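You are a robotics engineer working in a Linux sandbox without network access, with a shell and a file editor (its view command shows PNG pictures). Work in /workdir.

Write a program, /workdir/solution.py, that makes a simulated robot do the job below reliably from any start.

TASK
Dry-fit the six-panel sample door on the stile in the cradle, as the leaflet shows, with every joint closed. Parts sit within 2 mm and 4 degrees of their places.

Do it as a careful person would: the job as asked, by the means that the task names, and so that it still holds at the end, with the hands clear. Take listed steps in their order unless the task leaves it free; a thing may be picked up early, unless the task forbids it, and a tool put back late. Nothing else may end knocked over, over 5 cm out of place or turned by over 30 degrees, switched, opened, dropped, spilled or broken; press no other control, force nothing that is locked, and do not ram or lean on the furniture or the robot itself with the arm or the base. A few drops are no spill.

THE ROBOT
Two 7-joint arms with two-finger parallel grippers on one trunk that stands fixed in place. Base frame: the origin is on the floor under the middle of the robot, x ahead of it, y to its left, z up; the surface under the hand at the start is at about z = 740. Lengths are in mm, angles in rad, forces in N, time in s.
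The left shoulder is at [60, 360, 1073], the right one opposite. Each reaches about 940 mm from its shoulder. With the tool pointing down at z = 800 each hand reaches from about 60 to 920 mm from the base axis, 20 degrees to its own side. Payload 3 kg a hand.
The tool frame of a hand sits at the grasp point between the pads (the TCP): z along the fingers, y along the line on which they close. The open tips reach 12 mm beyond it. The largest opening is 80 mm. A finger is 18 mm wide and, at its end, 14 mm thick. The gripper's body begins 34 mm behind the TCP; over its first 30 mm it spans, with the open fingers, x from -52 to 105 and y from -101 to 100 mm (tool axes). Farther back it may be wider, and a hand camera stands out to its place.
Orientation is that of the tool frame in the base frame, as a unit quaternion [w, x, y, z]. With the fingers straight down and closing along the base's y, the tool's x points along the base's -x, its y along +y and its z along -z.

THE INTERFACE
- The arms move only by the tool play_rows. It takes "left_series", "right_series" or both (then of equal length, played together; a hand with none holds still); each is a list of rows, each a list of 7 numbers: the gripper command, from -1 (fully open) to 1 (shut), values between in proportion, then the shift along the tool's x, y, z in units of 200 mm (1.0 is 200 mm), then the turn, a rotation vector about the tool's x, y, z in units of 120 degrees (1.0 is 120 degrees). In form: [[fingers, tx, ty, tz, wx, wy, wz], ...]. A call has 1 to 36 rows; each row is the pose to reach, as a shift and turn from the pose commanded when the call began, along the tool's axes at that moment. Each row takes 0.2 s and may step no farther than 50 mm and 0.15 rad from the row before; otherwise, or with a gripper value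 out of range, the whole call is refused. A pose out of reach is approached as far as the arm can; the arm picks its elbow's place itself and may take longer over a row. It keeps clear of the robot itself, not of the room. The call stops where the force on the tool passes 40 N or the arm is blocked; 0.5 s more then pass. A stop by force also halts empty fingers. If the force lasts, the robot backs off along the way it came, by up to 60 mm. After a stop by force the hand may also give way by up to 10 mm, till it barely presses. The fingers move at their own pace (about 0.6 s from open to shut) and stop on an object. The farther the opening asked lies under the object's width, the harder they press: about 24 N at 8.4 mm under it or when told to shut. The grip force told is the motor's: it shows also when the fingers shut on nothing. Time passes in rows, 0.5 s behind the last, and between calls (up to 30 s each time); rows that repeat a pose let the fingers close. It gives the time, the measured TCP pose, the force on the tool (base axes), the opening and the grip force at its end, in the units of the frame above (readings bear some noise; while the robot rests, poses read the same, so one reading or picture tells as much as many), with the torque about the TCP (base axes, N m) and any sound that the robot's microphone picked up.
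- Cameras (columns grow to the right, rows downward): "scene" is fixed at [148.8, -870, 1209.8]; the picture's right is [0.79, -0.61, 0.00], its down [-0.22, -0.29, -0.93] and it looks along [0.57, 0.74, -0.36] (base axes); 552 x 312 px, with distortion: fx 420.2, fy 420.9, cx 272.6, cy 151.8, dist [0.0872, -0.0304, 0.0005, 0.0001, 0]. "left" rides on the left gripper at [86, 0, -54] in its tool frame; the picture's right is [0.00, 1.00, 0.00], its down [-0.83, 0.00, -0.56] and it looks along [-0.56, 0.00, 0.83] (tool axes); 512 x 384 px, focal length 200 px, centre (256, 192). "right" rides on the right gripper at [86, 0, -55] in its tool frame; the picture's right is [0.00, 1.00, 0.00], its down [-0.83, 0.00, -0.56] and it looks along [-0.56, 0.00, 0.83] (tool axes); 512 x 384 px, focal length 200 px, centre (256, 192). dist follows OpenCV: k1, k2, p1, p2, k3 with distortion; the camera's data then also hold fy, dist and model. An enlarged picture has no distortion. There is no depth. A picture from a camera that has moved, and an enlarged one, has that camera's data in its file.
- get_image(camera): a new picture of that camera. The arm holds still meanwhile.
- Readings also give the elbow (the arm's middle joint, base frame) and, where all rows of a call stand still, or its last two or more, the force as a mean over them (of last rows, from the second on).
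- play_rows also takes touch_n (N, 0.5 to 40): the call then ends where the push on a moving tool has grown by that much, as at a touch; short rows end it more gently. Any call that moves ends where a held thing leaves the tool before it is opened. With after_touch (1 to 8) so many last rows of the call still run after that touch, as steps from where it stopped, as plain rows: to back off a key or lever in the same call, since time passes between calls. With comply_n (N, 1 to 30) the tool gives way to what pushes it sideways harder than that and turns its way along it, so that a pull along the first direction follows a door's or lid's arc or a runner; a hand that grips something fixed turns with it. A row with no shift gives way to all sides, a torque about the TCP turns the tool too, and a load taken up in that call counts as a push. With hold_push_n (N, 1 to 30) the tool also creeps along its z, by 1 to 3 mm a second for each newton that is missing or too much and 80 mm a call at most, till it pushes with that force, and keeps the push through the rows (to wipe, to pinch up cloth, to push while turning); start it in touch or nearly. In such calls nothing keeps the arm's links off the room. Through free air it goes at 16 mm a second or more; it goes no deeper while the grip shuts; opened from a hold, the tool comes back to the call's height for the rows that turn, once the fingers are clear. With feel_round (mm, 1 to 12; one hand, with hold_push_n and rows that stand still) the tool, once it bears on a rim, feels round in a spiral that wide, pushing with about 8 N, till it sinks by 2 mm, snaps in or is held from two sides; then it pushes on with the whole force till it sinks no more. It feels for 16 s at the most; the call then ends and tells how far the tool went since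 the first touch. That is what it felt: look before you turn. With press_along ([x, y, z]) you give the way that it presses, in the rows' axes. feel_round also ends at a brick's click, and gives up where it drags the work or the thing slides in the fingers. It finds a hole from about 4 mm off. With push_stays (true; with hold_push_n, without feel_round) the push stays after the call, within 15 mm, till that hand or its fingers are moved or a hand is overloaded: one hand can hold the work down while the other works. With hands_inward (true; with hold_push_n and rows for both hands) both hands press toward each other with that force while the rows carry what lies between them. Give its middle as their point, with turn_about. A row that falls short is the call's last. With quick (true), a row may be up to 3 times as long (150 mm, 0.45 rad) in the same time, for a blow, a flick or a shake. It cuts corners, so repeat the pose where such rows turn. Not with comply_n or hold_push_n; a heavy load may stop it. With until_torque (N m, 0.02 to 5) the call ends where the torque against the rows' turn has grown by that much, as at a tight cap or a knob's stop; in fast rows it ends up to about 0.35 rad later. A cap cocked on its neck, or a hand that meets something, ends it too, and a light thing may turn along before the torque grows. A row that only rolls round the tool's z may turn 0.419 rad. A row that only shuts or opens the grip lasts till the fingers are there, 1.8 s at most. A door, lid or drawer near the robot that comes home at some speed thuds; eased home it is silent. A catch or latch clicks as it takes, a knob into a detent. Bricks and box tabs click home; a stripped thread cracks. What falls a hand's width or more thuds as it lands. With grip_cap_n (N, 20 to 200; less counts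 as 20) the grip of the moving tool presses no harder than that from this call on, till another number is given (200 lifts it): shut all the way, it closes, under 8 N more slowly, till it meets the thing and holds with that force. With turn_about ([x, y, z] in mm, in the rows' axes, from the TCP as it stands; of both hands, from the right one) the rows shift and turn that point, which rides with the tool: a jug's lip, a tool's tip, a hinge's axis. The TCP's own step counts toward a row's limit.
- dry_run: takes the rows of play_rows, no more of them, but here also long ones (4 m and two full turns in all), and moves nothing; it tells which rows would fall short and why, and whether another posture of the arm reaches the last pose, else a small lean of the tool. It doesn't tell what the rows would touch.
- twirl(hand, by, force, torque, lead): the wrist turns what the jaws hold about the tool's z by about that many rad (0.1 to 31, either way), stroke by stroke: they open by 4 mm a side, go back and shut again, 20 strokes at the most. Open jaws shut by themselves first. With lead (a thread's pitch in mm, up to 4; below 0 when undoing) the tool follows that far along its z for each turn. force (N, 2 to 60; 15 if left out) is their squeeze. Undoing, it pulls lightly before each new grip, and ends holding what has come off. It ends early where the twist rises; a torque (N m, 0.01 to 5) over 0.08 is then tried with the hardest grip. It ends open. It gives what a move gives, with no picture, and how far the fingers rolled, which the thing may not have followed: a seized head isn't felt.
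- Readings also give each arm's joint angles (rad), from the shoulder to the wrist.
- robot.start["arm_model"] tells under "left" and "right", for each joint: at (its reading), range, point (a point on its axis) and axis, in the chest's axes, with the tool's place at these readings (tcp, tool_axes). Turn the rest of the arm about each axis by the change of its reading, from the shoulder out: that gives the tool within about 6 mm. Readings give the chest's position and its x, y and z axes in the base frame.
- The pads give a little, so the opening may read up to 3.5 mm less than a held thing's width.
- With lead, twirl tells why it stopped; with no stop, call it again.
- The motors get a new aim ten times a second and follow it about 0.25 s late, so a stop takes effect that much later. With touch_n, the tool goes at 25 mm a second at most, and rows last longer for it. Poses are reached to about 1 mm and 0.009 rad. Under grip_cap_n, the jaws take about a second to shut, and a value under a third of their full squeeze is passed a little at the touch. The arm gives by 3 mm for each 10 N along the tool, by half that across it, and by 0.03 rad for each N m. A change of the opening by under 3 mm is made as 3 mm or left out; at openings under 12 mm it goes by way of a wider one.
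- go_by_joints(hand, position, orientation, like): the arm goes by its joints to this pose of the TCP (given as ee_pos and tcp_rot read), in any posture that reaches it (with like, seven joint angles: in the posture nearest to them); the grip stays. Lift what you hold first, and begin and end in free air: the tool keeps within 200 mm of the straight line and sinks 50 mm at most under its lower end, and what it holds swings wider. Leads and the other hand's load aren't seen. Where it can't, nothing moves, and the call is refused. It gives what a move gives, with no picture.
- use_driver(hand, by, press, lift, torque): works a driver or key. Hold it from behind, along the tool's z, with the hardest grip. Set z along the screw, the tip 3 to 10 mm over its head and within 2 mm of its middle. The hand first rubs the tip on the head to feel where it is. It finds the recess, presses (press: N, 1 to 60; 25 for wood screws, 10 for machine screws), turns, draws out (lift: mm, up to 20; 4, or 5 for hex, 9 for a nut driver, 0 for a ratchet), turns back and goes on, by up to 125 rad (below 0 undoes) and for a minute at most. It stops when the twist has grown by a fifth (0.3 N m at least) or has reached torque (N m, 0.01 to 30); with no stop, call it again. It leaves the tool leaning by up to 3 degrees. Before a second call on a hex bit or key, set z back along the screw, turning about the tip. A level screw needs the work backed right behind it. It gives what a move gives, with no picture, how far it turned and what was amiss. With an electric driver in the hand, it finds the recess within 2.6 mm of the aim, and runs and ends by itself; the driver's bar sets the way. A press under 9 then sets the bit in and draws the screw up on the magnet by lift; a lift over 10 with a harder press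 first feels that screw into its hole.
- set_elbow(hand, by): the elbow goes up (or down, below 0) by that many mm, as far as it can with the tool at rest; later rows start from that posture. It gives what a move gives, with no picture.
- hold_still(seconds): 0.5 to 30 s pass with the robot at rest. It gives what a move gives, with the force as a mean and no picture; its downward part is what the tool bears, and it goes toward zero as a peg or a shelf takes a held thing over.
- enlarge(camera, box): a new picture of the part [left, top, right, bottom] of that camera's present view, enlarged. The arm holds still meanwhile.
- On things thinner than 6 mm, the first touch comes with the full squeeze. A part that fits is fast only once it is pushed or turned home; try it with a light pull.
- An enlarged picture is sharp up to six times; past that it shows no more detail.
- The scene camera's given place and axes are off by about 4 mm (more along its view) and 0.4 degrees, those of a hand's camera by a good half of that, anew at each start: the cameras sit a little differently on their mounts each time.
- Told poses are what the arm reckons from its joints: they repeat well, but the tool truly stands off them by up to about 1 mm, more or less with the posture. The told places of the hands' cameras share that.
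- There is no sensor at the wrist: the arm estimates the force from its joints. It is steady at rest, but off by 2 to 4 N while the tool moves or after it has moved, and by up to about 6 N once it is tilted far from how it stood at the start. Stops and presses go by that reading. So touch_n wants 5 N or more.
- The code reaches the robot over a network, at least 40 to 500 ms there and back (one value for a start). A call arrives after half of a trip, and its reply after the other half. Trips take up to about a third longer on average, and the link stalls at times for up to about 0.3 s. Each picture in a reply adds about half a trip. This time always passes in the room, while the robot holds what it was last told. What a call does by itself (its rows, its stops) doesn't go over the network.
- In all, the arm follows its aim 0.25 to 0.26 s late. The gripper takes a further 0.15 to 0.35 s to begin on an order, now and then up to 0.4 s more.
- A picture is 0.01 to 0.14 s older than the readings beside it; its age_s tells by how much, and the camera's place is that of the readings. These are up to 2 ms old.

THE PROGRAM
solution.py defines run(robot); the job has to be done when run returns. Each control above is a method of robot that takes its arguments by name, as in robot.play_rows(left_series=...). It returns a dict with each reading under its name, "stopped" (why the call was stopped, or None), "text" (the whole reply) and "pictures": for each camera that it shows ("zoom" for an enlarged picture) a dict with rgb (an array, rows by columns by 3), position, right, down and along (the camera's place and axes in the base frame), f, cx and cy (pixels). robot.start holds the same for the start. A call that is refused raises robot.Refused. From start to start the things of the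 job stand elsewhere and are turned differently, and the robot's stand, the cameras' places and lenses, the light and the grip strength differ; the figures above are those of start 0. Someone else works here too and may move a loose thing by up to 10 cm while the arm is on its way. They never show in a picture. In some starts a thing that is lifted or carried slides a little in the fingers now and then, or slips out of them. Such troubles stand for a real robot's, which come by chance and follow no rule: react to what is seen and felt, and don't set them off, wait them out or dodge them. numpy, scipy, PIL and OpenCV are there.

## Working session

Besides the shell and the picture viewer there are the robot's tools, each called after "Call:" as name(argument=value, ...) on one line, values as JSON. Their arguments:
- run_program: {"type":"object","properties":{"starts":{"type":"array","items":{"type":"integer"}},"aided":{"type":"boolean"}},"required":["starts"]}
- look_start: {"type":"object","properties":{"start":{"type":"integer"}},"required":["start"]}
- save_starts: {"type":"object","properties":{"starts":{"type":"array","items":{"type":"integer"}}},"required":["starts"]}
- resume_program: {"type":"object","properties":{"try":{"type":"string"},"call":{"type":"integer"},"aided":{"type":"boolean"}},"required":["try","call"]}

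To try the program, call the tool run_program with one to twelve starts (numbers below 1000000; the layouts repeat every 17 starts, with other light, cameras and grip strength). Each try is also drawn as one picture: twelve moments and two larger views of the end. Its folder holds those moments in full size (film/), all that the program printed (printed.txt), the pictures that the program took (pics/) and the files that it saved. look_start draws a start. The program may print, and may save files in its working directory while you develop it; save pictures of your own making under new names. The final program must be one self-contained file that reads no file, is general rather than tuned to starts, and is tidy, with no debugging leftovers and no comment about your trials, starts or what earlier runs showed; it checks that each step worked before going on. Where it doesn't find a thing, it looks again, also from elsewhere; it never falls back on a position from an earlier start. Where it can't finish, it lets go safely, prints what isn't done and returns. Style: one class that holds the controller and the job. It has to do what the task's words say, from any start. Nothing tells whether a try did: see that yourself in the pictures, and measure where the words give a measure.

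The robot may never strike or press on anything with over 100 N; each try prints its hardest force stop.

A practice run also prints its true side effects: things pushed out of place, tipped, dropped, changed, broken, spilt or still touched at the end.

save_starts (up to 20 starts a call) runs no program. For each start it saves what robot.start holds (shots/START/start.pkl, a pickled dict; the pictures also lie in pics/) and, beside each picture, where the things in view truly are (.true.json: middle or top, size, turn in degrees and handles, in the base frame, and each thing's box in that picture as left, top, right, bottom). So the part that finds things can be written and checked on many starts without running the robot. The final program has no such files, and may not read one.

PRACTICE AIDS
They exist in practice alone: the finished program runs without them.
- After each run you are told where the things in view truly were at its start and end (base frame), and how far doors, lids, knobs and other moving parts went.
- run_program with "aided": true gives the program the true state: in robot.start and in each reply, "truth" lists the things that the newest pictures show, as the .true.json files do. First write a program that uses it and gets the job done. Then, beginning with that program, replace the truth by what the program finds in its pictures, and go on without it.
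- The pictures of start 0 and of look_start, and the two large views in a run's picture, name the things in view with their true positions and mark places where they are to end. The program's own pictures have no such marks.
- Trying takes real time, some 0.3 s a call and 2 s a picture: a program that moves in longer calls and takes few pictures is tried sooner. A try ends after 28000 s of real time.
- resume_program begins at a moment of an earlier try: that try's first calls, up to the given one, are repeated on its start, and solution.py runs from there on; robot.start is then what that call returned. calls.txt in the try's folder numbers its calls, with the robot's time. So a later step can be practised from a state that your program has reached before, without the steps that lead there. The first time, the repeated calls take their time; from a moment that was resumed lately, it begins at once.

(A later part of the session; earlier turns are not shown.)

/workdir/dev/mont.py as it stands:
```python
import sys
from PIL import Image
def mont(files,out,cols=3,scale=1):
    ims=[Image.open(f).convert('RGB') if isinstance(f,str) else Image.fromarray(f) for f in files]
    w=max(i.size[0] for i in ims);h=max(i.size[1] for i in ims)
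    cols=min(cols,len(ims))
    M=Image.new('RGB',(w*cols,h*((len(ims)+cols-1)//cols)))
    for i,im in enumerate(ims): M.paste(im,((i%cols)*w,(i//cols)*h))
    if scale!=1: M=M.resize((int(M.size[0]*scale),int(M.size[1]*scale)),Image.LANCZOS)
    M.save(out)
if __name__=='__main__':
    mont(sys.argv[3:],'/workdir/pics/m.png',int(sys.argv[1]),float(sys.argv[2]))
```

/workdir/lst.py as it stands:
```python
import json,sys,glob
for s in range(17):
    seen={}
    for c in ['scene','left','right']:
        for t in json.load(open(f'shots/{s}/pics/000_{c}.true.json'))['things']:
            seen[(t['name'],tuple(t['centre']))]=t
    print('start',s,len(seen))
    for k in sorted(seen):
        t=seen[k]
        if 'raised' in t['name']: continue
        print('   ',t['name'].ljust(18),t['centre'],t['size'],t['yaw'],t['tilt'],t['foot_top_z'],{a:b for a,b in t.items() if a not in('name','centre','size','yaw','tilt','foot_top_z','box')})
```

```bash
cd /workdir; cat > dev/kin.py <<'E'
import numpy as np
from scipy.spatial.transform import Rotation
LIMITS=np.array([[-2.86,2.86],[-1.727,1.727],[-2.86,2.86],[.105,3.036],[-2.86,2.86],[-.575,3.124],[-3.647,2.076]])
SHOULDER=np.array([60.,-360,1073]); UPPER=np.array([82.5,0,316]); FORE=np.array([-82.5,0,384]); WRIST=np.array([-88.,0,207])
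MIRROR=np.diag([1.,-1,1,1])
def rot(axis,a):
    a=np.asarray(a,float); R=np.zeros(a.shape+(3,3)); i,j=(axis+1)%3,(axis+2)%3
    R[...,axis,axis]=1; R[...,i,i]=R[...,j,j]=np.cos(a); R[...,j,i]=np.sin(a); R[...,i,j]=-R[...,j,i]
    return R
def frame(R=np.eye(3),p=(0,0,0)):
    R,p=np.asarray(R,float),np.asarray(p,float)
    T=np.zeros(np.broadcast_shapes(R.shape[:-2],p.shape[:-1])+(4,4)); T[...,:3,:3]=R; T[...,:3,3]=p; T[...,3,3]=1
    return T
def fk(hand,q):
    q=np.asarray(q,float)
    R=rot(2,q[...,0])@rot(1,q[...,1])@rot(2,q[...,2]); e=SHOULDER+R@UPPER
    R=R@rot(1,q[...,3]); w=e+R@FORE
    R=R@rot(2,q[...,4])@rot(1,q[...,5]); T=frame(R@rot(2,q[...,6]),w+R@WRIST)
    if hand=='left': return MIRROR@T@MIRROR,e*[1,-1,1],w*[1,-1,1]
    return T,e,w
def ik_all(hand,T,n=96):
    if hand=='left': T=MIRROR@T@MIRROR
    q7=np.linspace(*LIMITS[6],n+2)[1:-1]
    R6=T[:3,:3]@rot(2,-q7); d=np.einsum('nji,j->ni',R6,SHOULDER-T[:3,3])+WRIST
    a,b=np.linalg.norm(UPPER),np.linalg.norm(FORE); c=((d**2).sum(1)-a*a-b*b)/(2*a*b)
    q4=np.arccos(np.clip(c,-1,1))+np.arctan2(UPPER[0],UPPER[2])-np.arctan2(FORE[0],FORE[2])
    v=-FORE-rot(1,-q4)@UPPER; s=-d[:,1]/v[:,0]
    ok=(abs(c)<1)&(abs(s)<1); R6,d,q4,v,s,q7=[np.concatenate([x[ok]]*2) for x in (R6,d,q4,v,s,q7)]
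    q5=np.arcsin(s); m=ok.sum(); q5[m:]=(2*np.pi-q5[m:])%(2*np.pi)-np.pi
    q6=(np.arctan2(v[:,0]*np.cos(q5),v[:,2])-np.arctan2(d[:,0],d[:,2])+2)%(2*np.pi)-2
    R=R6@rot(1,-q6)@rot(2,-q5)@rot(1,-q4)
    out=[]
    for g in (1,-1):
        out.append(np.stack([np.arctan2(g*R[:,1,2],g*R[:,0,2]),g*np.arccos(np.clip(R[:,2,2],-1,1)),np.arctan2(g*R[:,2,1],-g*R[:,2,0]),q4,q5,q6,q7],1))
    q=np.concatenate(out)
    return q[((q>LIMITS[:,0])&(q<LIMITS[:,1])).all(1)]
def pcost(hand,q):
    m=np.minimum(q-LIMITS[:,0],LIMITS[:,1]-q); m[:,3]=np.minimum(m[:,3],q[:,3]-.467)
    return (np.maximum(0,.45-m)**2).sum(1)*20+.15*q[:,2]**2+.1*q[:,0]**2+.08*q[:,4]**2+.03*(q[:,6]+.3)**2
def ik(hand,T):
    q=ik_all(hand,T)
    if not len(q): return None,99
    c=pcost(hand,q); return q[c.argmin()],c.min()
E
python3 - <<'E'
import sys,pickle,time; sys.path.insert(0,'dev')
from kin import *
for s in (0,1,17):
    d=pickle.load(open(f'shots/{s}/start.pkl','rb'))
    for h in ('left','right'):
        q=np.array(d[h+'_joint angles']); T,e,w=fk(h,q)
        t=time.time(); Q=ik_all(h,T); t=time.time()-t
        print(T[:3,3]-d[h+'_ee_pos'],e-d[h+'_elbow'],len(Q),abs(fk(h,Q)[0]-T).max(),ik(h,T)[0].round(2),q,round(t,4))
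E
cat > dev/base2.py <<'E'
import pickle
from PIL import Image
rad=np.radians
DOWN=np.diag([-1.,1,-1])
CAM=frame(np.array([[0,1,0],[-.8263,0,-.5632],[-.5632,0,.8263]]).T,[86,0,-54])
class B:
    def __init__(s,robot):
        s.r=robot; s.last=robot.start; s.g={'left':-1.,'right':-1.}; s.cmd={h:s.pose(h) for h in s.g}; s.truth=robot.start.get('truth')
    def pose(s,h):
        return frame(Rotation.from_quat(s.last[h+'_tcp_rot'],scalar_first=True).as_matrix(),s.last[h+'_ee_pos'])
    def q(s,h): return np.array(s.last[h+'_joint angles'])
    def take(s,r):
        s.last={**s.last,**r}
        if r.get('truth'): s.truth=r['truth']
        return r
    def move(s,h,T=None,g=None,step=45,ang=.13,hold=0,**kw):
        T=s.cmd[h] if T is None else T
        if g is not None: s.g[h]=g
        D=np.linalg.inv(s.cmd[h])@T; rv=Rotation.from_matrix(D[:3,:3]).as_rotvec(); d=D[:3,3]
        n=int(max(1,np.ceil(np.linalg.norm(d)/step),np.ceil(np.linalg.norm(rv)/ang)))
        rows=[[s.g[h],*(d*min(i,n)/n/200),*(rv*min(i,n)/n/rad(120))] for i in range(1,n+1+hold)]
        r=s.take(s.r.play_rows(**{h+'_series':[[float(v) for v in x] for x in rows]},**kw))
        off=np.linalg.norm(s.pose(h)[:3,3]-T[:3,3])
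        s.cmd[h]=s.pose(h) if r['stopped'] or off>4 else T
        if r['stopped'] or off>4: print('move off',off,r['stopped'],[l for l in r['text'].split('\n') if not l.startswith(('left_','right_','chest','time_s'))])
        return r
    def go(s,h,T,q=None):
        if q is None: q=ik(h,T)[0]
        try:
            r=s.take(s.r.go_by_joints(hand=h,position=T[:3,3].tolist(),orientation=Rotation.from_matrix(T[:3,:3]).as_quat(scalar_first=True).tolist(),like=q.tolist()))
        except s.r.Refused as e:
            print('refused',e); return False
        s.cmd[h]=T
        off=np.linalg.norm(s.pose(h)[:3,3]-T[:3,3])
        if off>2 or abs(s.q(h)-q).max()>.1: print('go off',round(off,1),(s.q(h)-q).round(2),r['stopped'])
        return True
    def zoom(s,h,P,size,name=None):
        C=s.pose(h)@CAM; d=C[:3,:3].T@(np.array(P)-C[:3,3]); u=d[:2]/d[2]*200+[256,192]
        w=max(86,min(512,size*200/d[2]))
        l=np.clip(u[0]-w/2,0,512-w); t=np.clip(u[1]-w*3/8,0,384-w*.75)
        r=s.take(s.r.enlarge(camera=h,box=[int(l),int(t),int(l+w),int(t+w*.75)]))
        if name:
            pickle.dump(dict(r['pictures']['zoom'],truth=s.truth,tool=s.pose(h)),open(name+'.pkl','wb'))
            Image.fromarray(r['pictures']['zoom']['rgb']).save(name+'.png')
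        return r['pictures']['zoom']
    def look(s,h,P,yaw,pitch,dist,size,name,zmin=830):
        V=rot(2,rad(yaw))@rot(1,rad(34.3-pitch))@DOWN@CAM[:3,:3]; C=np.array(P)-V[:,2]*dist
        best=None
        for roll in range(-180,180,30):
            for off in (0,-15,-30):
                T=frame(V@rot(2,rad(roll))@rot(0,rad(off)),C)@np.linalg.inv(CAM)
                low=min((T@[x,y,z,1])[2] for x,y,z in [(0,55,12),(0,-55,12),(-52,100,-34),(-52,-100,-34),(40,100,-34),(40,-100,-34),(105,0,-34),(60,0,-220),(-60,0,-220),(0,60,-220),(0,-60,-220)])
                q,c=ik(h,T); c+=abs(off)*.01+abs(roll)*.002
                if low>zmin and (best is None or c<best[0]): best=c,T,q
        if best is None or best[0]>50: print(name,'no view'); return
        c,T,q=best
        U=s.cmd[h].copy(); 
        if U[2,3]<950: U[2,3]=950; U[0,3]-=20; s.move(h,U)
        U=T.copy(); U[2,3]=max(950,U[2,3])
        if not s.go(h,U): return
        s.move(h,T); s.zoom(h,P,size,name)
E
cat > dev/x1.py <<'E'
def run(robot):
    b=B(robot); look=b.look
    b.move('right',frame(DOWN,[450,-450,1100]))
    L='left'
    for y in (-80,-10,140,270):
        look(L,[820,y,784],0,0,170,75,f'A_{y}')
    look(L,[820,311,775],-90,60,190,75,'A_end')
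    look(L,[820,270,770],-90,25,170,75,'A_mort')
    look(L,[715,311,755],-90,62,230,75,'B_end')
    a=np.array([np.cos(np.radians(-26)),np.sin(np.radians(-26)),0])
    c=np.array([697,580,751])
    look(L,c-a*68,-26,0,170,75,'top_e2')
    look(L,c-a*68,-26,60,220,75,'top_end')
    look(L,c-a*68,64,60,220,75,'top_s1')
    look(L,c-a*68,-116,60,220,75,'top_s2')
    a=np.array([np.cos(np.radians(-32)),np.sin(np.radians(-32)),0]); c=np.array([552,209,751])
    look(L,c-a*68,-32,0,170,90,'bot_e1')
    look(L,c-a*68,-32,60,220,90,'bot_end')
    look(L,[664,67,766],-2,0,170,75,'mun_top')
    look(L,[664,90,753],-92,60,220,75,'mun_end')
    look(L,[680,445,768],0,10,250,260,'rholder')
    look(L,[820,250,768],0,10,200,200,'cradle')
    b.go(L,frame(DOWN,[500,300,1100]))
    R='right'
    look(R,[590,-330,809],0,0,150,75,'pan_top')
    look(R,[590,-330,785],0,60,200,90,'pan_side')
    look(R,[590,-355,785],90,60,200,90,'pan_end')
    look(R,[665,-255,768],0,0,280,330,'holder')
    b.go(R,frame(rot(2,rad(90))@rot(1,rad(-55.7))@DOWN,[560,-200,1100]))
    for k,yaw in enumerate((0,-90,90)):
        b.go(L,frame(rot(2,rad(yaw))@DOWN,[560,200,950])); b.move(L,g=-1 if k!=0 else .4,hold=5)
        b.zoom(R,[560,200,1030],360,f'hand{k}')
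E
cat dev/kin.py dev/base2.py dev/x1.py > solution.py
```

```text
[-0.35281555 -0.06821849 -0.069265  ] [-0.02991291  0.48968537  0.41086456] 59 4.547473508864641e-13 [ 0.29 -0.25  0.43  2.26  0.11  1.11  0.66] [ 0.618 -0.227  0.127  2.262  0.031  1.105  0.726] 0.0006
[-0.16416419 -0.5242729  -0.22659928] [-0.38339063 -0.14723328 -0.26313759] 60 4.547473508864641e-13 [ 0.06 -0.18 -0.06  2.43 -0.01  0.89  0.01] [-2.000e-03 -1.830e-01  0.000e+00  2.433e+00  0.000e+00  8.920e-01
  0.000e+00] 0.0003
[-0.24772362  0.10764818  0.146398  ] [-0.00807027  0.15791006  0.44936598] 44 4.547473508864641e-13 [ 0.26  0.3   0.1   1.7  -0.03  1.14  0.36] [ 0.234  0.302  0.124  1.702 -0.04   1.141  0.37 ] 0.0003
[0.06961248 0.28418192 0.07272696] [ 0.13956076 -0.43120982  0.34918579] 64 4.547473508864641e-13 [ 0.06 -0.47  0.18  2.47  0.09  1.14  0.19] [ 0.133 -0.464  0.119  2.471  0.058  1.133  0.215] 0.0002
[-0.15193134  0.11717393  0.52385325] [-0.78796332  0.04990651  0.29656965] 59 2.8421709430404007e-13 [-0.38 -0.38 -0.12  2.5  -0.05  1.02 -0.46] [-0.506 -0.374  0.003  2.496  0.003  1.019 -0.503] 0.0003
[ 0.05369685  0.04746142 -0.34458942] [ 0.32869163  0.15880196 -0.48963373] 58 1.9895196601282805e-12 [-0.61 -0.02  0.57  2.2   0.01  0.96 -0.05] [-3.500e-02 -1.900e-02 -2.000e-03  2.203e+00  0.000e+00  9.580e-01
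 -3.700e-02] 0.0002
```

Call:
run_program(starts=[7])

```text
start 7: the program ran to its end; ended at 157 s after 94 calls; force stops 0; side effects: none; picture: runs/008_start7/film.png
truly, at the start (base frame, mm): door stile middle [715.0, 100.0, 756.0], turned -90.0 degrees; bottom door rail middle [552.0, 209.0, 751.0], turned 58.0 degrees; lock door rail middle [666.0, 237.0, 751.0], turned -8.0 degrees; frieze door rail middle [570.0, 521.0, 751.0], turned 132.0 degrees; top door rail middle [697.0, 580.0, 751.0], turned -116.0 degrees; medium raised panel middle [665.0, -195.0, 779.0], turned -90.0 degrees; medium raised panel middle [665.0, -315.0, 779.0], turned -90.0 degrees; medium muntin middle [593.0, 87.0, 753.0], turned -133.0 degrees; long raised panel middle [590.0, -210.0, 779.0], turned -90.0 degrees; long raised panel middle [740.0, -300.0, 779.0], turned -90.0 degrees; long muntin middle [878.0, 72.0, 753.0], turned -84.0 degrees; short raised panel middle [590.0, -330.0, 779.0], turned -90.0 degrees; short raised panel middle [740.0, -180.0, 779.0], turned -90.0 degrees; short muntin middle [664.0, 67.0, 753.0], turned -92.0 degrees; door stile middle [820.0, 100.0, 768.0], turned -90.0 degrees; panel holder middle [665.0, -255.0, 754.0], turned -90.0 degrees
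truly, at the end (base frame, mm): door stile middle [715.0, 100.0, 756.0], turned -90.0 degrees; bottom door rail middle [552.0, 209.0, 751.0], turned 58.0 degrees; lock door rail middle [666.0, 237.0, 751.0], turned -8.0 degrees; frieze door rail middle [570.0, 521.0, 751.0], turned 132.0 degrees; top door rail middle [697.0, 580.0, 751.0], turned -116.0 degrees; medium raised panel middle [665.0, -195.0, 779.0], turned -90.0 degrees; medium raised panel middle [665.0, -315.0, 779.0], turned -90.0 degrees; medium muntin middle [593.0, 87.0, 753.0], turned -133.0 degrees; long raised panel middle [590.0, -210.0, 779.0], turned -90.0 degrees; long raised panel middle [740.0, -300.0, 779.0], turned -90.0 degrees; long muntin middle [878.0, 72.0, 753.0], turned -84.0 degrees; short raised panel middle [590.0, -330.0, 779.0], turned -90.0 degrees; short raised panel middle [740.0, -180.0, 779.0], turned -90.0 degrees; short muntin middle [664.0, 67.0, 753.0], turned -92.0 degrees; door stile middle [820.0, 100.0, 768.0], turned -90.0 degrees; rail holder middle [680.0, 445.0, 754.0], turned -90.0 degrees
go off 1.1 [ 0.04 -0.05 -0.01  0.03 -0.13 -0.03  0.13] None
```

```bash
cd /workdir/runs/008_start7; python3 ../../dev/mont.py 3 1 A_270.png A_end.png A_mort.png B_end.png top_e2.png top_end.png top_s1.png top_s2.png bot_e1.png bot_end.png mun_top.png mun_end.png; cp ../../pics/m.png ../../pics/a.png;  python3 ../../dev/mont.py 3 1 pan_top.png pan_side.png pan_end.png holder.png rholder.png cradle.png hand0.png hand1.png hand2.png
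```

```text
(no output)
```

View /workdir/pics/a.png

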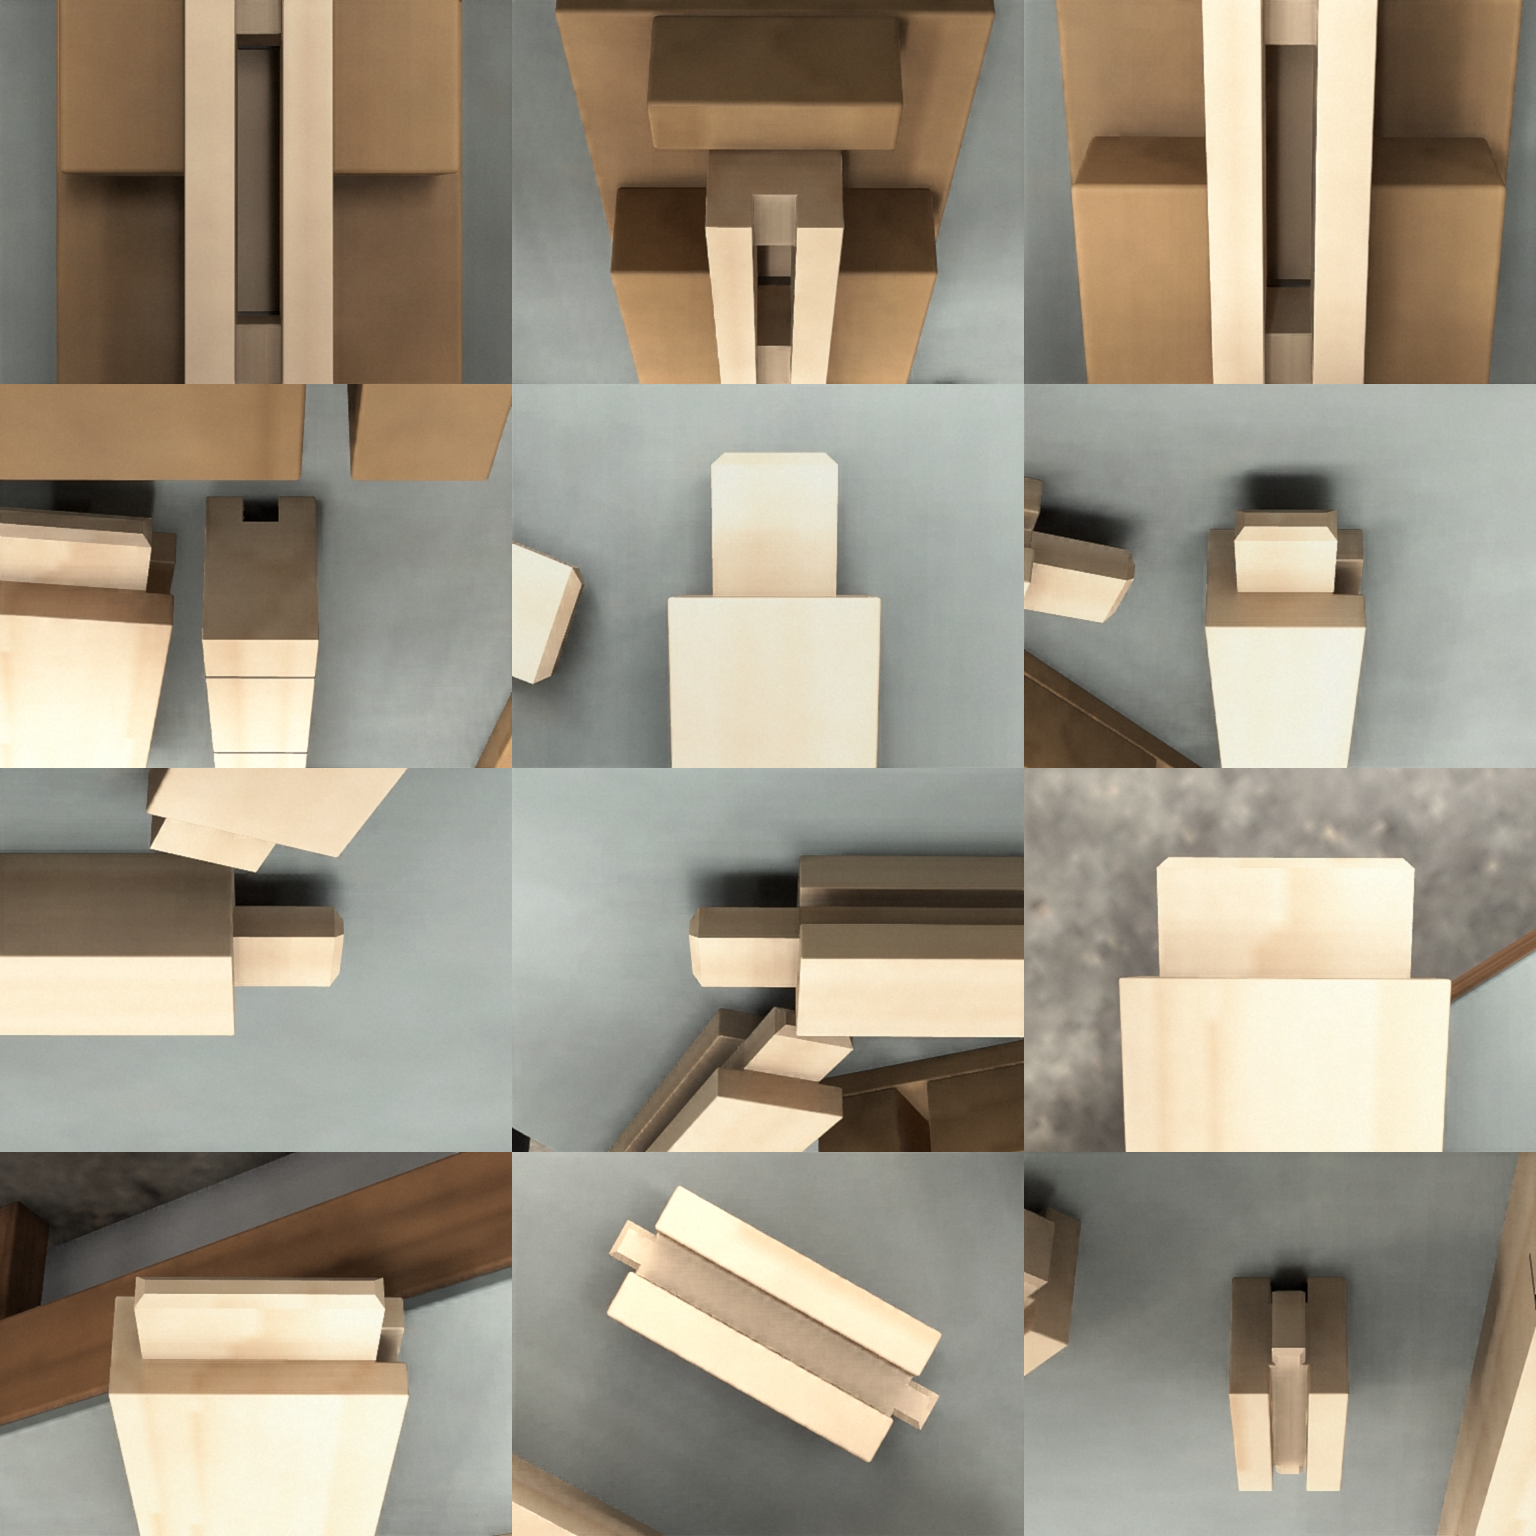

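View /workdir/pics/m.png

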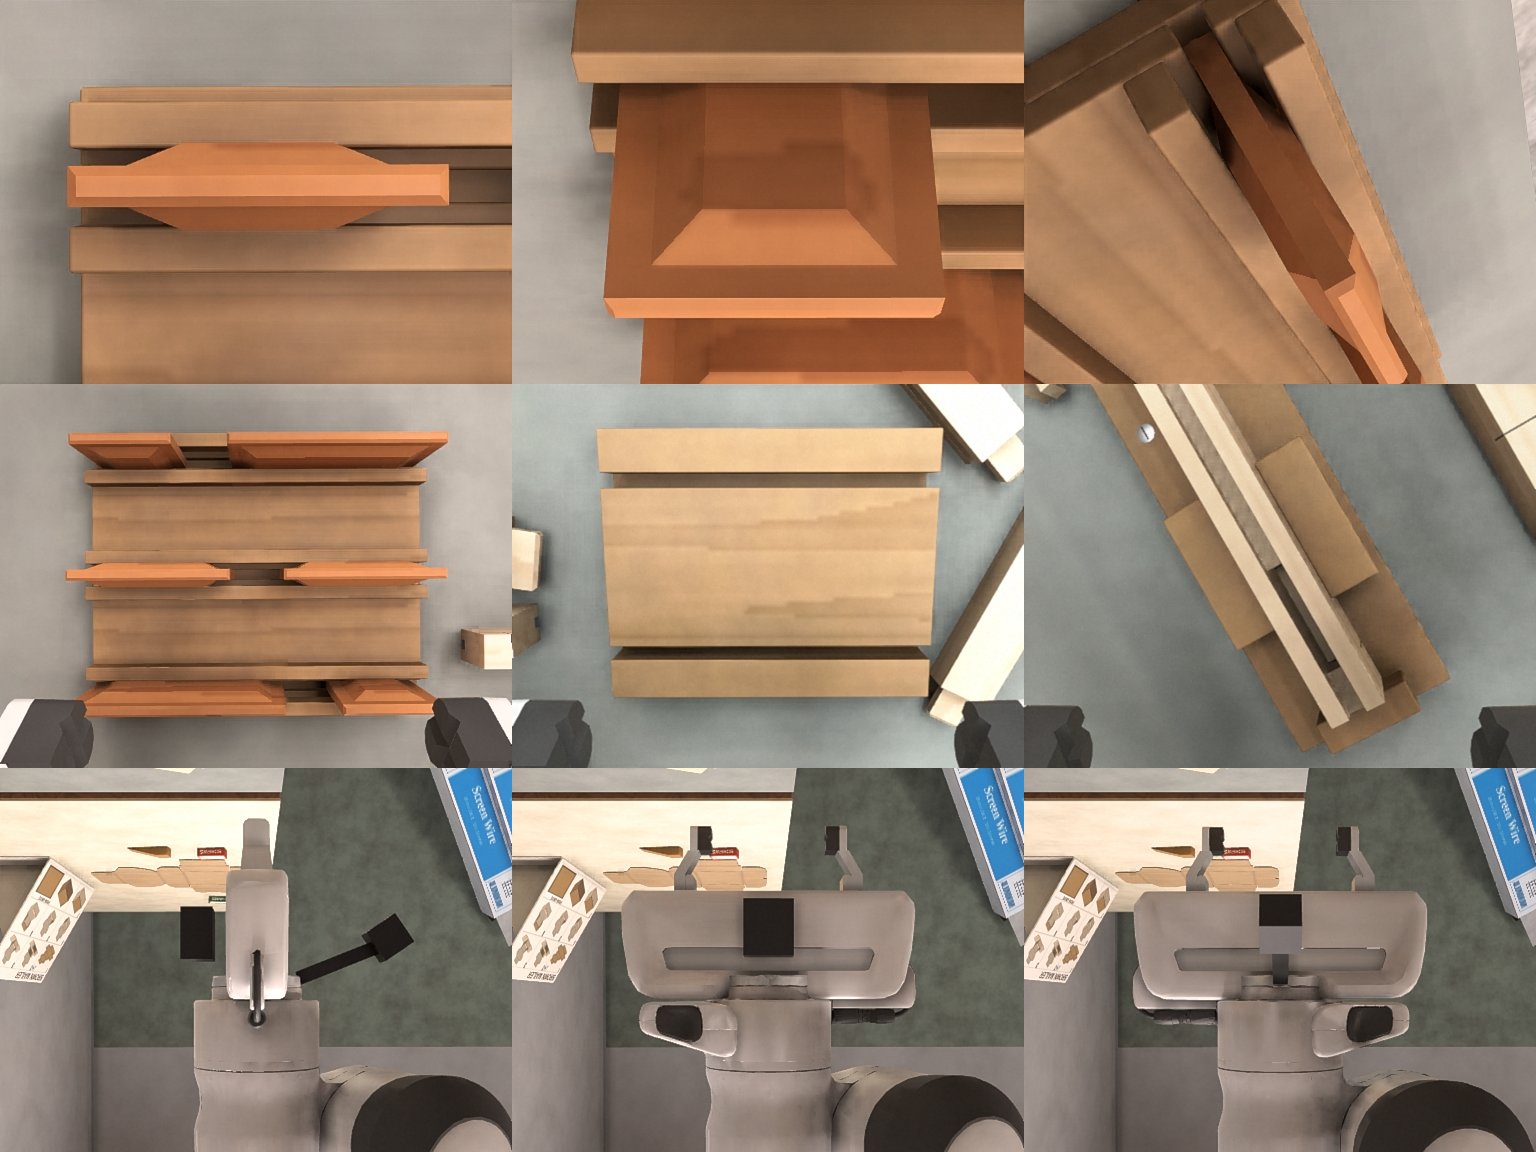

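```bash
cd /workdir; cat > dev/meas.py <<'E'
import pickle,numpy as np,cv2
from scipy.ndimage import map_coordinates,gaussian_filter1d
def proj(c,P):
    d=np.asarray(P,float)-c['position']; z=d@c['along']
    return np.stack([c['cx']+c['f']*(d@c['right'])/z,c['cy']+c['f']*(d@c['down'])/z],-1)
def back(c,uv,P0,n):
    r=c['along']+(uv[0]-c['cx'])/c['f']*c['right']+(uv[1]-c['cy'])/c['f']*c['down']
    return c['position']+r*((np.array(P0)-c['position'])@n)/(r@n)
def prof(c,P,d,L,side=None,thr=6):
    if isinstance(c,str): c=pickle.load(open(D+c+'.pkl','rb'))
    t=np.arange(-L,L,.02); d=np.array(d,float); acc=0
    side=np.cross(d,[0,0,1]) if side is None else np.array(side)
    for k in np.linspace(-1,1,15):
        u=proj(c,np.array(P)+t[:,None]*d+k*side)-.5
        acc=acc+np.stack([map_coordinates(c['rgb'][...,i].astype(float),[u[:,1],u[:,0]],order=1,mode='nearest') for i in range(3)],1)/15
    g=np.linalg.norm(gaussian_filter1d(acc,4,axis=0,order=1),axis=1)*10
    i=np.where((g[1:-1]>g[2:])&(g[1:-1]>=g[:-2])&(g[1:-1]>thr))[0]+1
    return ' '.join(f'{t[k]:.2f}({g[k]:.0f})' for k in i)
D='runs/008_start7/'
E
python3 - <<'E'
import sys; sys.path.insert(0,'dev')
from meas import *
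print('stile x top',prof('A_270',[820,246,784],[1,0,0],15))
print('stile x top mort',prof('A_270',[820,270,784],[1,0,0],15))
for y in (270,140,-10,-80): print('mort y',y,prof(f'A_{y}',[820,y,777],[0,1,0],27,thr=5))
print('end',prof('A_end',[820,311,776],[0,0,1],14,side=[1,0,0],thr=4))
print('endB',prof('B_end',[715,311,756],[0,0,1],20,side=[1,0,0],thr=4))
print('endBx',prof('B_end',[715,311,743],[1,0,0],20,side=[0,0,1],thr=4))
print('mort depth',prof('A_mort',[820,249,770],[0,0,1],18,side=[1,0,0],thr=4))
print('blocks x',prof('A_270',[820,255,772],[1,0,0],40,thr=4))
print('base x',prof('A_270',[820,290,752],[1,0,0],40,thr=4))
a=np.array([np.cos(np.radians(-26)),np.sin(np.radians(-26)),0]); n=np.cross([0,0,1],a); c=np.array([697,580,751.])
print('top w',prof('top_e2',c-a*58+[0,0,11],n,20))
print('top tenon w',prof('top_e2',c-a*72+[0,0,3],n,20))
print('top tenon tip w',prof('top_e2',c-a*82+[0,0,3],n,20))
print('top len',prof('top_e2',c-a*70+[0,0,3],a,20,thr=3))
print('top shoulder',prof('top_e2',c-a*70+n*12+[0,0,11],a,20,thr=3))
print('top side z',prof('top_s1',c-a*58-n*15,[0,0,1],14,side=a,thr=4))
print('top tenon z',prof('top_s1',c-a*74-n*9.5,[0,0,1],8,side=a,thr=4))
print('top groove z',prof('top_s2',c-a*55+n*15,[0,0,1],14,side=a,thr=4))
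print('top groove d',prof('top_end',c-a*63+[0,0,-2],n,18,side=[0,0,.5],thr=4))
a=np.array([np.cos(np.radians(-32)),np.sin(np.radians(-32)),0]); n=np.cross([0,0,1],a); c=np.array([552,209,751.])
print('bot w',prof('bot_e1',c-a*58+[0,0,11],n,32))
print('bot tenon w',prof('bot_e1',c-a*72+[0,0,3],n,32))
a=np.array([np.cos(np.radians(-92)),np.sin(np.radians(-92)),0]); n=np.cross([0,0,1],a); c=np.array([664,67,753.])
print('mun w',prof('mun_top',c+[0,0,13],n,15))
print('mun len',prof('mun_top',c+n*7+[0,0,13],a,32))
print('mun tlen',prof('mun_top',c+[0,0,6],a,32,thr=3))
print('mun tw',prof('mun_top',c+a*25+[0,0,6],n,8,thr=3))
print('mun end z',prof('mun_end',c-a*27.5,[0,0,1],14,side=n*.5,thr=3))
print('mun end x',prof('mun_end',c-a*27.5,n,14,side=[0,0,1],thr=3))
print('pan t',prof('pan_top',[590,-353,808],[1,0,0],18,thr=3))
print('pan t mid',prof('pan_top',[590,-330,793],[1,0,0],18,thr=3))
print('pan len',prof('pan_top',[590,-330,809],[0,1,0],33,thr=3))
print('pan side z',prof('pan_side',[587,-330,795],[0,0,1],20,side=[0,3,0],thr=3))
print('pan side z field',prof('pan_side',[583,-330,795],[0,0,1],20,side=[0,3,0],thr=3))
print('hold x',prof('holder',[665,-258,768],[1,0,0],100,thr=3))
print('hold slot',prof('pan_top',[590,-290,768],[1,0,0],25,thr=3))
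print('hold slot low',prof('pan_top',[590,-290,754],[1,0,0],25,thr=2))
print('rhold x',prof('rholder',[680,445,768],[1,0,0],80,thr=3))
for k,pts in (('hand0',[(256,50),(242,100),(270,100),(227,102),(289,102),(227,230),(181,139),(214,139),(181,192),(396,145),(414,172),(382,194),(366,168),(300,208),(195,232),(319,232),(195,300)]),('hand1',[(180,58),(200,58),(200,86),(314,58),(334,58),(165,120),(185,120),(110,135),(403,135),(130,228),(232,130),(282,130),(128,250),(215,285),(402,240)])):
    c=pickle.load(open(D+k+'.pkl','rb'))
    print(k,[(np.round(back(c,p,[560,200,950],np.array([0,1.,0]))-[560,200,950])[[0,2]]).tolist() for p in pts])
E
```

```text
stile x top -12.08(14) -11.70(110) -11.30(7) -4.40(107) -4.04(35) -2.92(7) 2.42(15) 2.78(87) 10.06(131) 10.42(23)
stile x top mort -11.70(141) -11.30(7) -4.38(116) -3.88(61) -3.08(8) -2.38(18) -1.58(7) 2.30(43) 2.76(125) 10.12(150)
mort y 270 -24.38(6) -23.90(105) -22.10(6) -21.78(15) -21.48(46) 18.64(53) 19.00(6) 19.20(5) 19.40(7) 20.64(57) 21.24(6)
mort y 140 -17.84(106) -16.48(32) -16.02(53) -15.06(5) 12.70(6) 13.02(64) 13.60(6) 13.98(6) 14.64(61)
mort y -10 -10.04(113) -9.66(15) -9.24(16) -8.78(62) 7.60(48) 8.10(8) 8.66(104)
mort y -80 -13.44(60) -12.36(51) -11.92(32) 4.52(28) 4.84(40) 5.34(76) 5.94(6)
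end -12.26(5) -11.52(6) -10.88(34) -10.36(11) -9.90(6) -2.12(65) -1.74(9) -0.80(6) 6.72(10) 7.10(54) 11.48(4) 12.58(68) 13.88(5)
endB -19.44(8) -18.48(12) -13.42(68) -12.92(4) 12.00(4) 12.46(118) 12.92(5) 19.44(5) 19.84(89)
endBx -10.88(20) -3.66(14) 3.54(20) 10.94(12) 11.40(7) 12.18(16) 12.92(7) 13.52(4)
mort depth -15.12(32) -12.40(13) 1.88(44)
blocks x -32.90(17) -32.74(16) -32.26(15) -31.62(6) -12.86(14) -12.46(106) -12.06(8) -5.50(4) -4.64(120) -4.14(49) -2.72(18) -2.32(19) -1.78(8) 2.50(47) 3.00(115) 3.42(4) 10.84(117) 11.22(16) 30.44(17) 30.74(15) 30.98(18) 31.22(16)
base x -36.32(14) -35.60(5) -13.74(91) -13.26(7) -5.00(98) -4.42(51) -3.58(9) -2.54(16) 2.92(33) 3.48(105) 12.20(114) 12.62(5) 13.40(7) 13.92(4) 34.42(10) 34.70(18)
top w -14.58(106) 14.80(88) 15.34(8)
top tenon w -9.14(7) -8.78(108) 9.12(119) 9.48(10) 10.18(7)
top tenon tip w -9.08(7) -8.76(82) 9.14(89)
top len -16.52(5) -15.44(56) -13.84(6) -5.06(4) -2.22(3) 0.62(3) 3.00(3) 3.42(5) 4.00(17) 4.28(60)
top shoulder -19.64(3) -11.34(5) -9.60(3) -4.50(3) -2.56(3) 2.50(3) 3.56(10) 3.86(33) 4.20(89) 4.64(4)
top side z -13.40(88) 6.14(4) 6.86(89)
top tenon z -7.04(55) -0.46(127) -0.00(5)
top groove z -13.74(6) -7.44(13) -6.98(38) -5.92(4) -3.18(22) -2.34(5) 0.38(54) 7.48(110)
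top groove d -15.16(7) -14.82(9) -14.58(30) -14.20(4) -11.80(4) -9.34(6) -8.90(109) 9.10(8) 9.56(163) 10.64(5) 11.42(7) 12.36(7) 13.18(8) 14.38(15) 15.12(7) 15.62(5) 17.80(5)
bot w -26.82(95) 27.98(75) 28.40(6)
bot tenon w -28.62(7) -28.28(7) -21.02(99) -20.60(7) 22.44(125) 22.86(6)
mun w -13.96(108) -6.74(114) -6.28(46) -0.08(9) 0.18(16) 0.48(95) 7.70(127)
mun len -21.80(89) 22.44(96)
mun tlen -26.82(27) -26.46(12) -25.92(5) -24.32(3) -23.84(4) -23.56(5) -23.20(5) -22.98(6) -22.54(43) -21.88(42) -20.88(9) -19.36(5) -19.14(6) -18.80(5) -18.10(3) -16.76(3) -16.36(3) -16.08(4) -15.12(5) -14.82(3) -14.54(4) -13.60(3) -12.34(3) -11.66(7) -10.14(4) -9.52(7) -8.36(5) -7.40(7) -6.86(6) -6.18(3) -5.32(5) -4.74(4) -4.34(6) -3.90(8) -3.14(3) -2.72(4) -2.28(5) -1.70(5) -1.34(3) -1.04(4) 0.04(5) 0.98(5) 1.30(5) 1.50(4) 2.22(8) 2.86(8) 3.98(4) 4.76(5) 5.00(6) 5.84(5) 6.28(6) 6.52(4) 7.56(5) 8.02(3) 8.32(3) 8.68(4) 9.24(8) 10.30(4) 10.98(4) 11.66(4) 12.04(6) 12.50(4) 12.80(7) 13.52(4) 14.28(4) 14.72(5) 16.12(3) 16.92(5) 17.08(4) 17.34(4) 17.88(4) 18.12(6) 19.62(5) 19.94(4) 20.56(7) 20.86(6) 21.18(11) 22.00(6) 22.60(61) 23.48(22) 23.84(4) 24.56(10) 25.40(4) 25.78(10) 26.64(7) 26.96(14) 27.60(45) 27.94(4) 28.68(4) 29.08(3)
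mun tw -5.98(111) -5.60(6) -4.94(12) -3.80(3) -0.96(83) -0.56(3) 0.06(63)
mun end z -13.82(3) -13.18(3) -10.28(42) -9.54(3) -9.12(4) 1.66(8) 2.10(113) 2.52(6) 3.76(7) 4.22(5) 5.06(5) 5.70(4) 6.12(7) 6.70(6) 7.10(5)
mun end x -11.16(7) -10.88(23) -10.04(4) -9.42(4) -8.16(3) -6.02(3) -4.58(3) -3.80(4) -3.42(36) -2.82(3) 1.90(3) 2.64(17) 3.58(3) 10.06(10) 10.36(13) 11.56(3)
pan t -17.44(6) -16.76(7) -16.30(37) -16.10(26) -15.70(12) -15.08(10) -14.70(9) -14.50(4) -14.30(17) -13.98(49) -13.62(11) -12.98(4) -7.30(79) -6.86(18) -4.66(112) -3.16(20) -0.08(63) 0.22(4) 1.42(96) 2.00(3) 2.60(4) 3.92(9) 4.38(51) 5.52(5) 6.88(4) 10.36(5) 10.86(39) 11.28(20) 11.56(4) 11.78(5) 12.46(4) 12.74(5) 14.68(4) 14.98(4) 15.64(4) 17.32(4)
pan t mid -17.90(21) -17.76(27) -17.38(12) -16.96(6) -16.76(4) -16.48(4) -16.10(4) -15.86(3) -15.68(13) -15.40(25) -14.88(6) -14.68(4) -14.50(4) -12.58(5) -9.22(8) -8.84(18) -7.90(8) -7.46(7) -5.14(9) -3.52(21) -0.40(5) -0.12(68) 0.18(3) 1.24(3) 1.50(42) 1.90(4) 2.24(3) 5.38(11) 5.70(8) 8.28(4) 10.94(4) 11.48(4) 12.04(35) 12.34(30) 12.64(4) 13.00(8) 13.46(3) 13.88(4) 15.84(3) 16.14(6) 17.04(3) 17.44(4)
pan len -28.14(33) -26.84(29) 26.32(3) 26.66(7) 27.68(118)
pan side z -5.70(36) -5.30(8) -3.92(3) -1.96(3) 5.14(48) 5.74(6) 10.86(5) 11.24(105) 11.52(8) 13.40(8) 14.44(7) 14.84(108) 15.22(9) 16.70(3)
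pan side z field -3.44(37) -3.06(8) -1.70(3) 0.22(3) 7.14(48) 7.72(6) 12.72(5) 13.08(106) 13.38(8) 15.20(8) 16.22(7) 16.62(109) 16.98(9) 18.44(3)
hold x -95.10(3) -93.82(12) -88.66(14) -86.72(20) -84.80(4) -84.16(4) -79.70(3) -79.00(5) -77.64(4) -74.50(3) -72.56(3) -71.28(4) -70.66(4) -70.00(28) -62.90(5) -60.98(23) -59.04(15) -55.82(6) -34.60(3) -19.16(4) -17.88(13) -17.22(3) -9.52(44) -8.86(10) -5.02(7) 1.42(10) 4.62(7) 5.28(43) 13.62(27) 14.92(4) 52.82(4) 54.74(13) 56.68(16) 58.58(3) 63.10(3) 65.00(15) 66.94(4) 72.72(16) 75.28(3) 79.78(15) 81.70(13) 87.48(11) 88.76(8) 89.40(6)
hold slot -21.76(4) -21.04(7) -20.62(22) -20.16(9) -19.88(7) -19.52(6) -18.80(5) -18.52(4) -18.24(5) -17.74(25) -17.26(5) -9.34(81) -8.74(51) -5.48(19) -5.08(29) -4.80(44) 1.12(40) 1.44(25) 5.04(55) 5.42(83) 6.22(5) 6.54(5) 12.86(5) 13.62(28) 13.94(42) 14.20(22) 14.54(3) 14.72(4) 15.16(4) 16.02(3) 19.32(3) 21.60(3)
hold slot low -24.90(2) -23.34(4) -22.56(7) -21.98(19) -21.56(8) -21.32(7) -20.94(5) -20.72(2) -20.14(4) -19.76(3) -19.54(4) -18.96(23) -18.50(4) -18.16(2) -16.34(2) -15.34(2) -14.92(2) -11.16(2) -9.96(79) -9.34(50) -5.40(28) -5.12(39) -3.00(3) -2.22(2) 0.92(3) 1.24(46) 1.50(25) 2.26(2) 2.50(3) 2.84(3) 5.44(54) 5.86(81) 6.70(4) 7.08(4) 7.48(2) 13.82(4) 14.66(27) 15.00(43) 15.28(17) 15.62(2) 15.82(4) 16.04(3) 16.32(3) 16.82(3) 17.28(4) 19.40(3) 20.22(2) 20.64(2) 21.62(4) 23.20(2) 23.60(3)
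rhold x -75.34(4) -73.92(3) -72.54(17) -52.16(67) -51.20(30) -45.42(3) -44.44(47) -28.70(5) 15.16(3) 15.88(3) 36.82(40) 41.16(5) 43.34(5) 44.46(44) 45.58(4) 65.08(22) 66.20(5)
hand0 [[1.0, -22.0], [11.0, 13.0], [-8.0, 13.0], [22.0, 15.0], [-22.0, 15.0], [22.0, 105.0], [54.0, 41.0], [31.0, 41.0], [54.0, 78.0], [-98.0, 45.0], [-110.0, 64.0], [-88.0, 80.0], [-76.0, 61.0], [-30.0, 90.0], [45.0, 107.0], [-43.0, 107.0], [44.0, 155.0]]
hand1 [[55.0, -16.0], [41.0, -16.0], [41.0, 3.0], [-40.0, -16.0], [-54.0, -16.0], [66.0, 27.0], [52.0, 27.0], [105.0, 38.0], [-102.0, 38.0], [91.0, 104.0], [18.0, 35.0], [-17.0, 34.0], [92.0, 119.0], [30.0, 144.0], [-102.0, 112.0]]
```

```bash
cd /workdir
cat > dev/x1.py <<'E'
def view(b,h,C,P):
    z=np.array(P,float)-C; z/=np.linalg.norm(z); x=np.cross([1,0,0],z); x/=np.linalg.norm(x)
    V=np.stack([x,np.cross(z,x),z],1); best=None
    for roll in range(-180,180,30):
        T=frame(V@rot(2,rad(roll))@rot(0,rad(-12)),C)@np.linalg.inv(CAM)
        q,c=ik(h,T); c+=.3*abs(np.sin(rad(roll)))
        if best is None or c<best[0]: best=c,T,q
    if best[0]>50: print('no view',C); return
    if not b.go(h,best[1],best[2]): return
    out=[b.take(b.r.get_image(camera=h))['pictures'][h]]
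    for box in ([0,0,256,192],[256,0,512,192],[0,192,256,384],[256,192,512,384]):
        out.append(b.take(b.r.enlarge(camera=h,box=box))['pictures']['zoom'])
    return dict(hand=h,tool=b.pose(h),q=b.q(h),pics=out,truth=b.truth)
def run(robot):
    b=B(robot); V=[]
    home={'left':frame(DOWN,[400,450,1100]),'right':frame(DOWN,[400,-450,1100])}
    b.go('right',home['right'])
    for h,ys in (('left',(110,350,590)),('right',(-110,-330,-520))):
        for y in ys: V.append(view(b,h,np.array([560,y,1060.]),[680,y,740]))
        for y in ys[::-1]: V.append(view(b,h,np.array([810,y,1060.]),[770,y,740]))
        b.go(h,home[h])
    pickle.dump([v for v in V if v],open('survey.pkl','wb'))
E
cat dev/kin.py dev/base2.py dev/x1.py > solution.py; df -h /workdir | tail -1
```

```text
/dev/vda        252G  1.5G   80G   2% /
```

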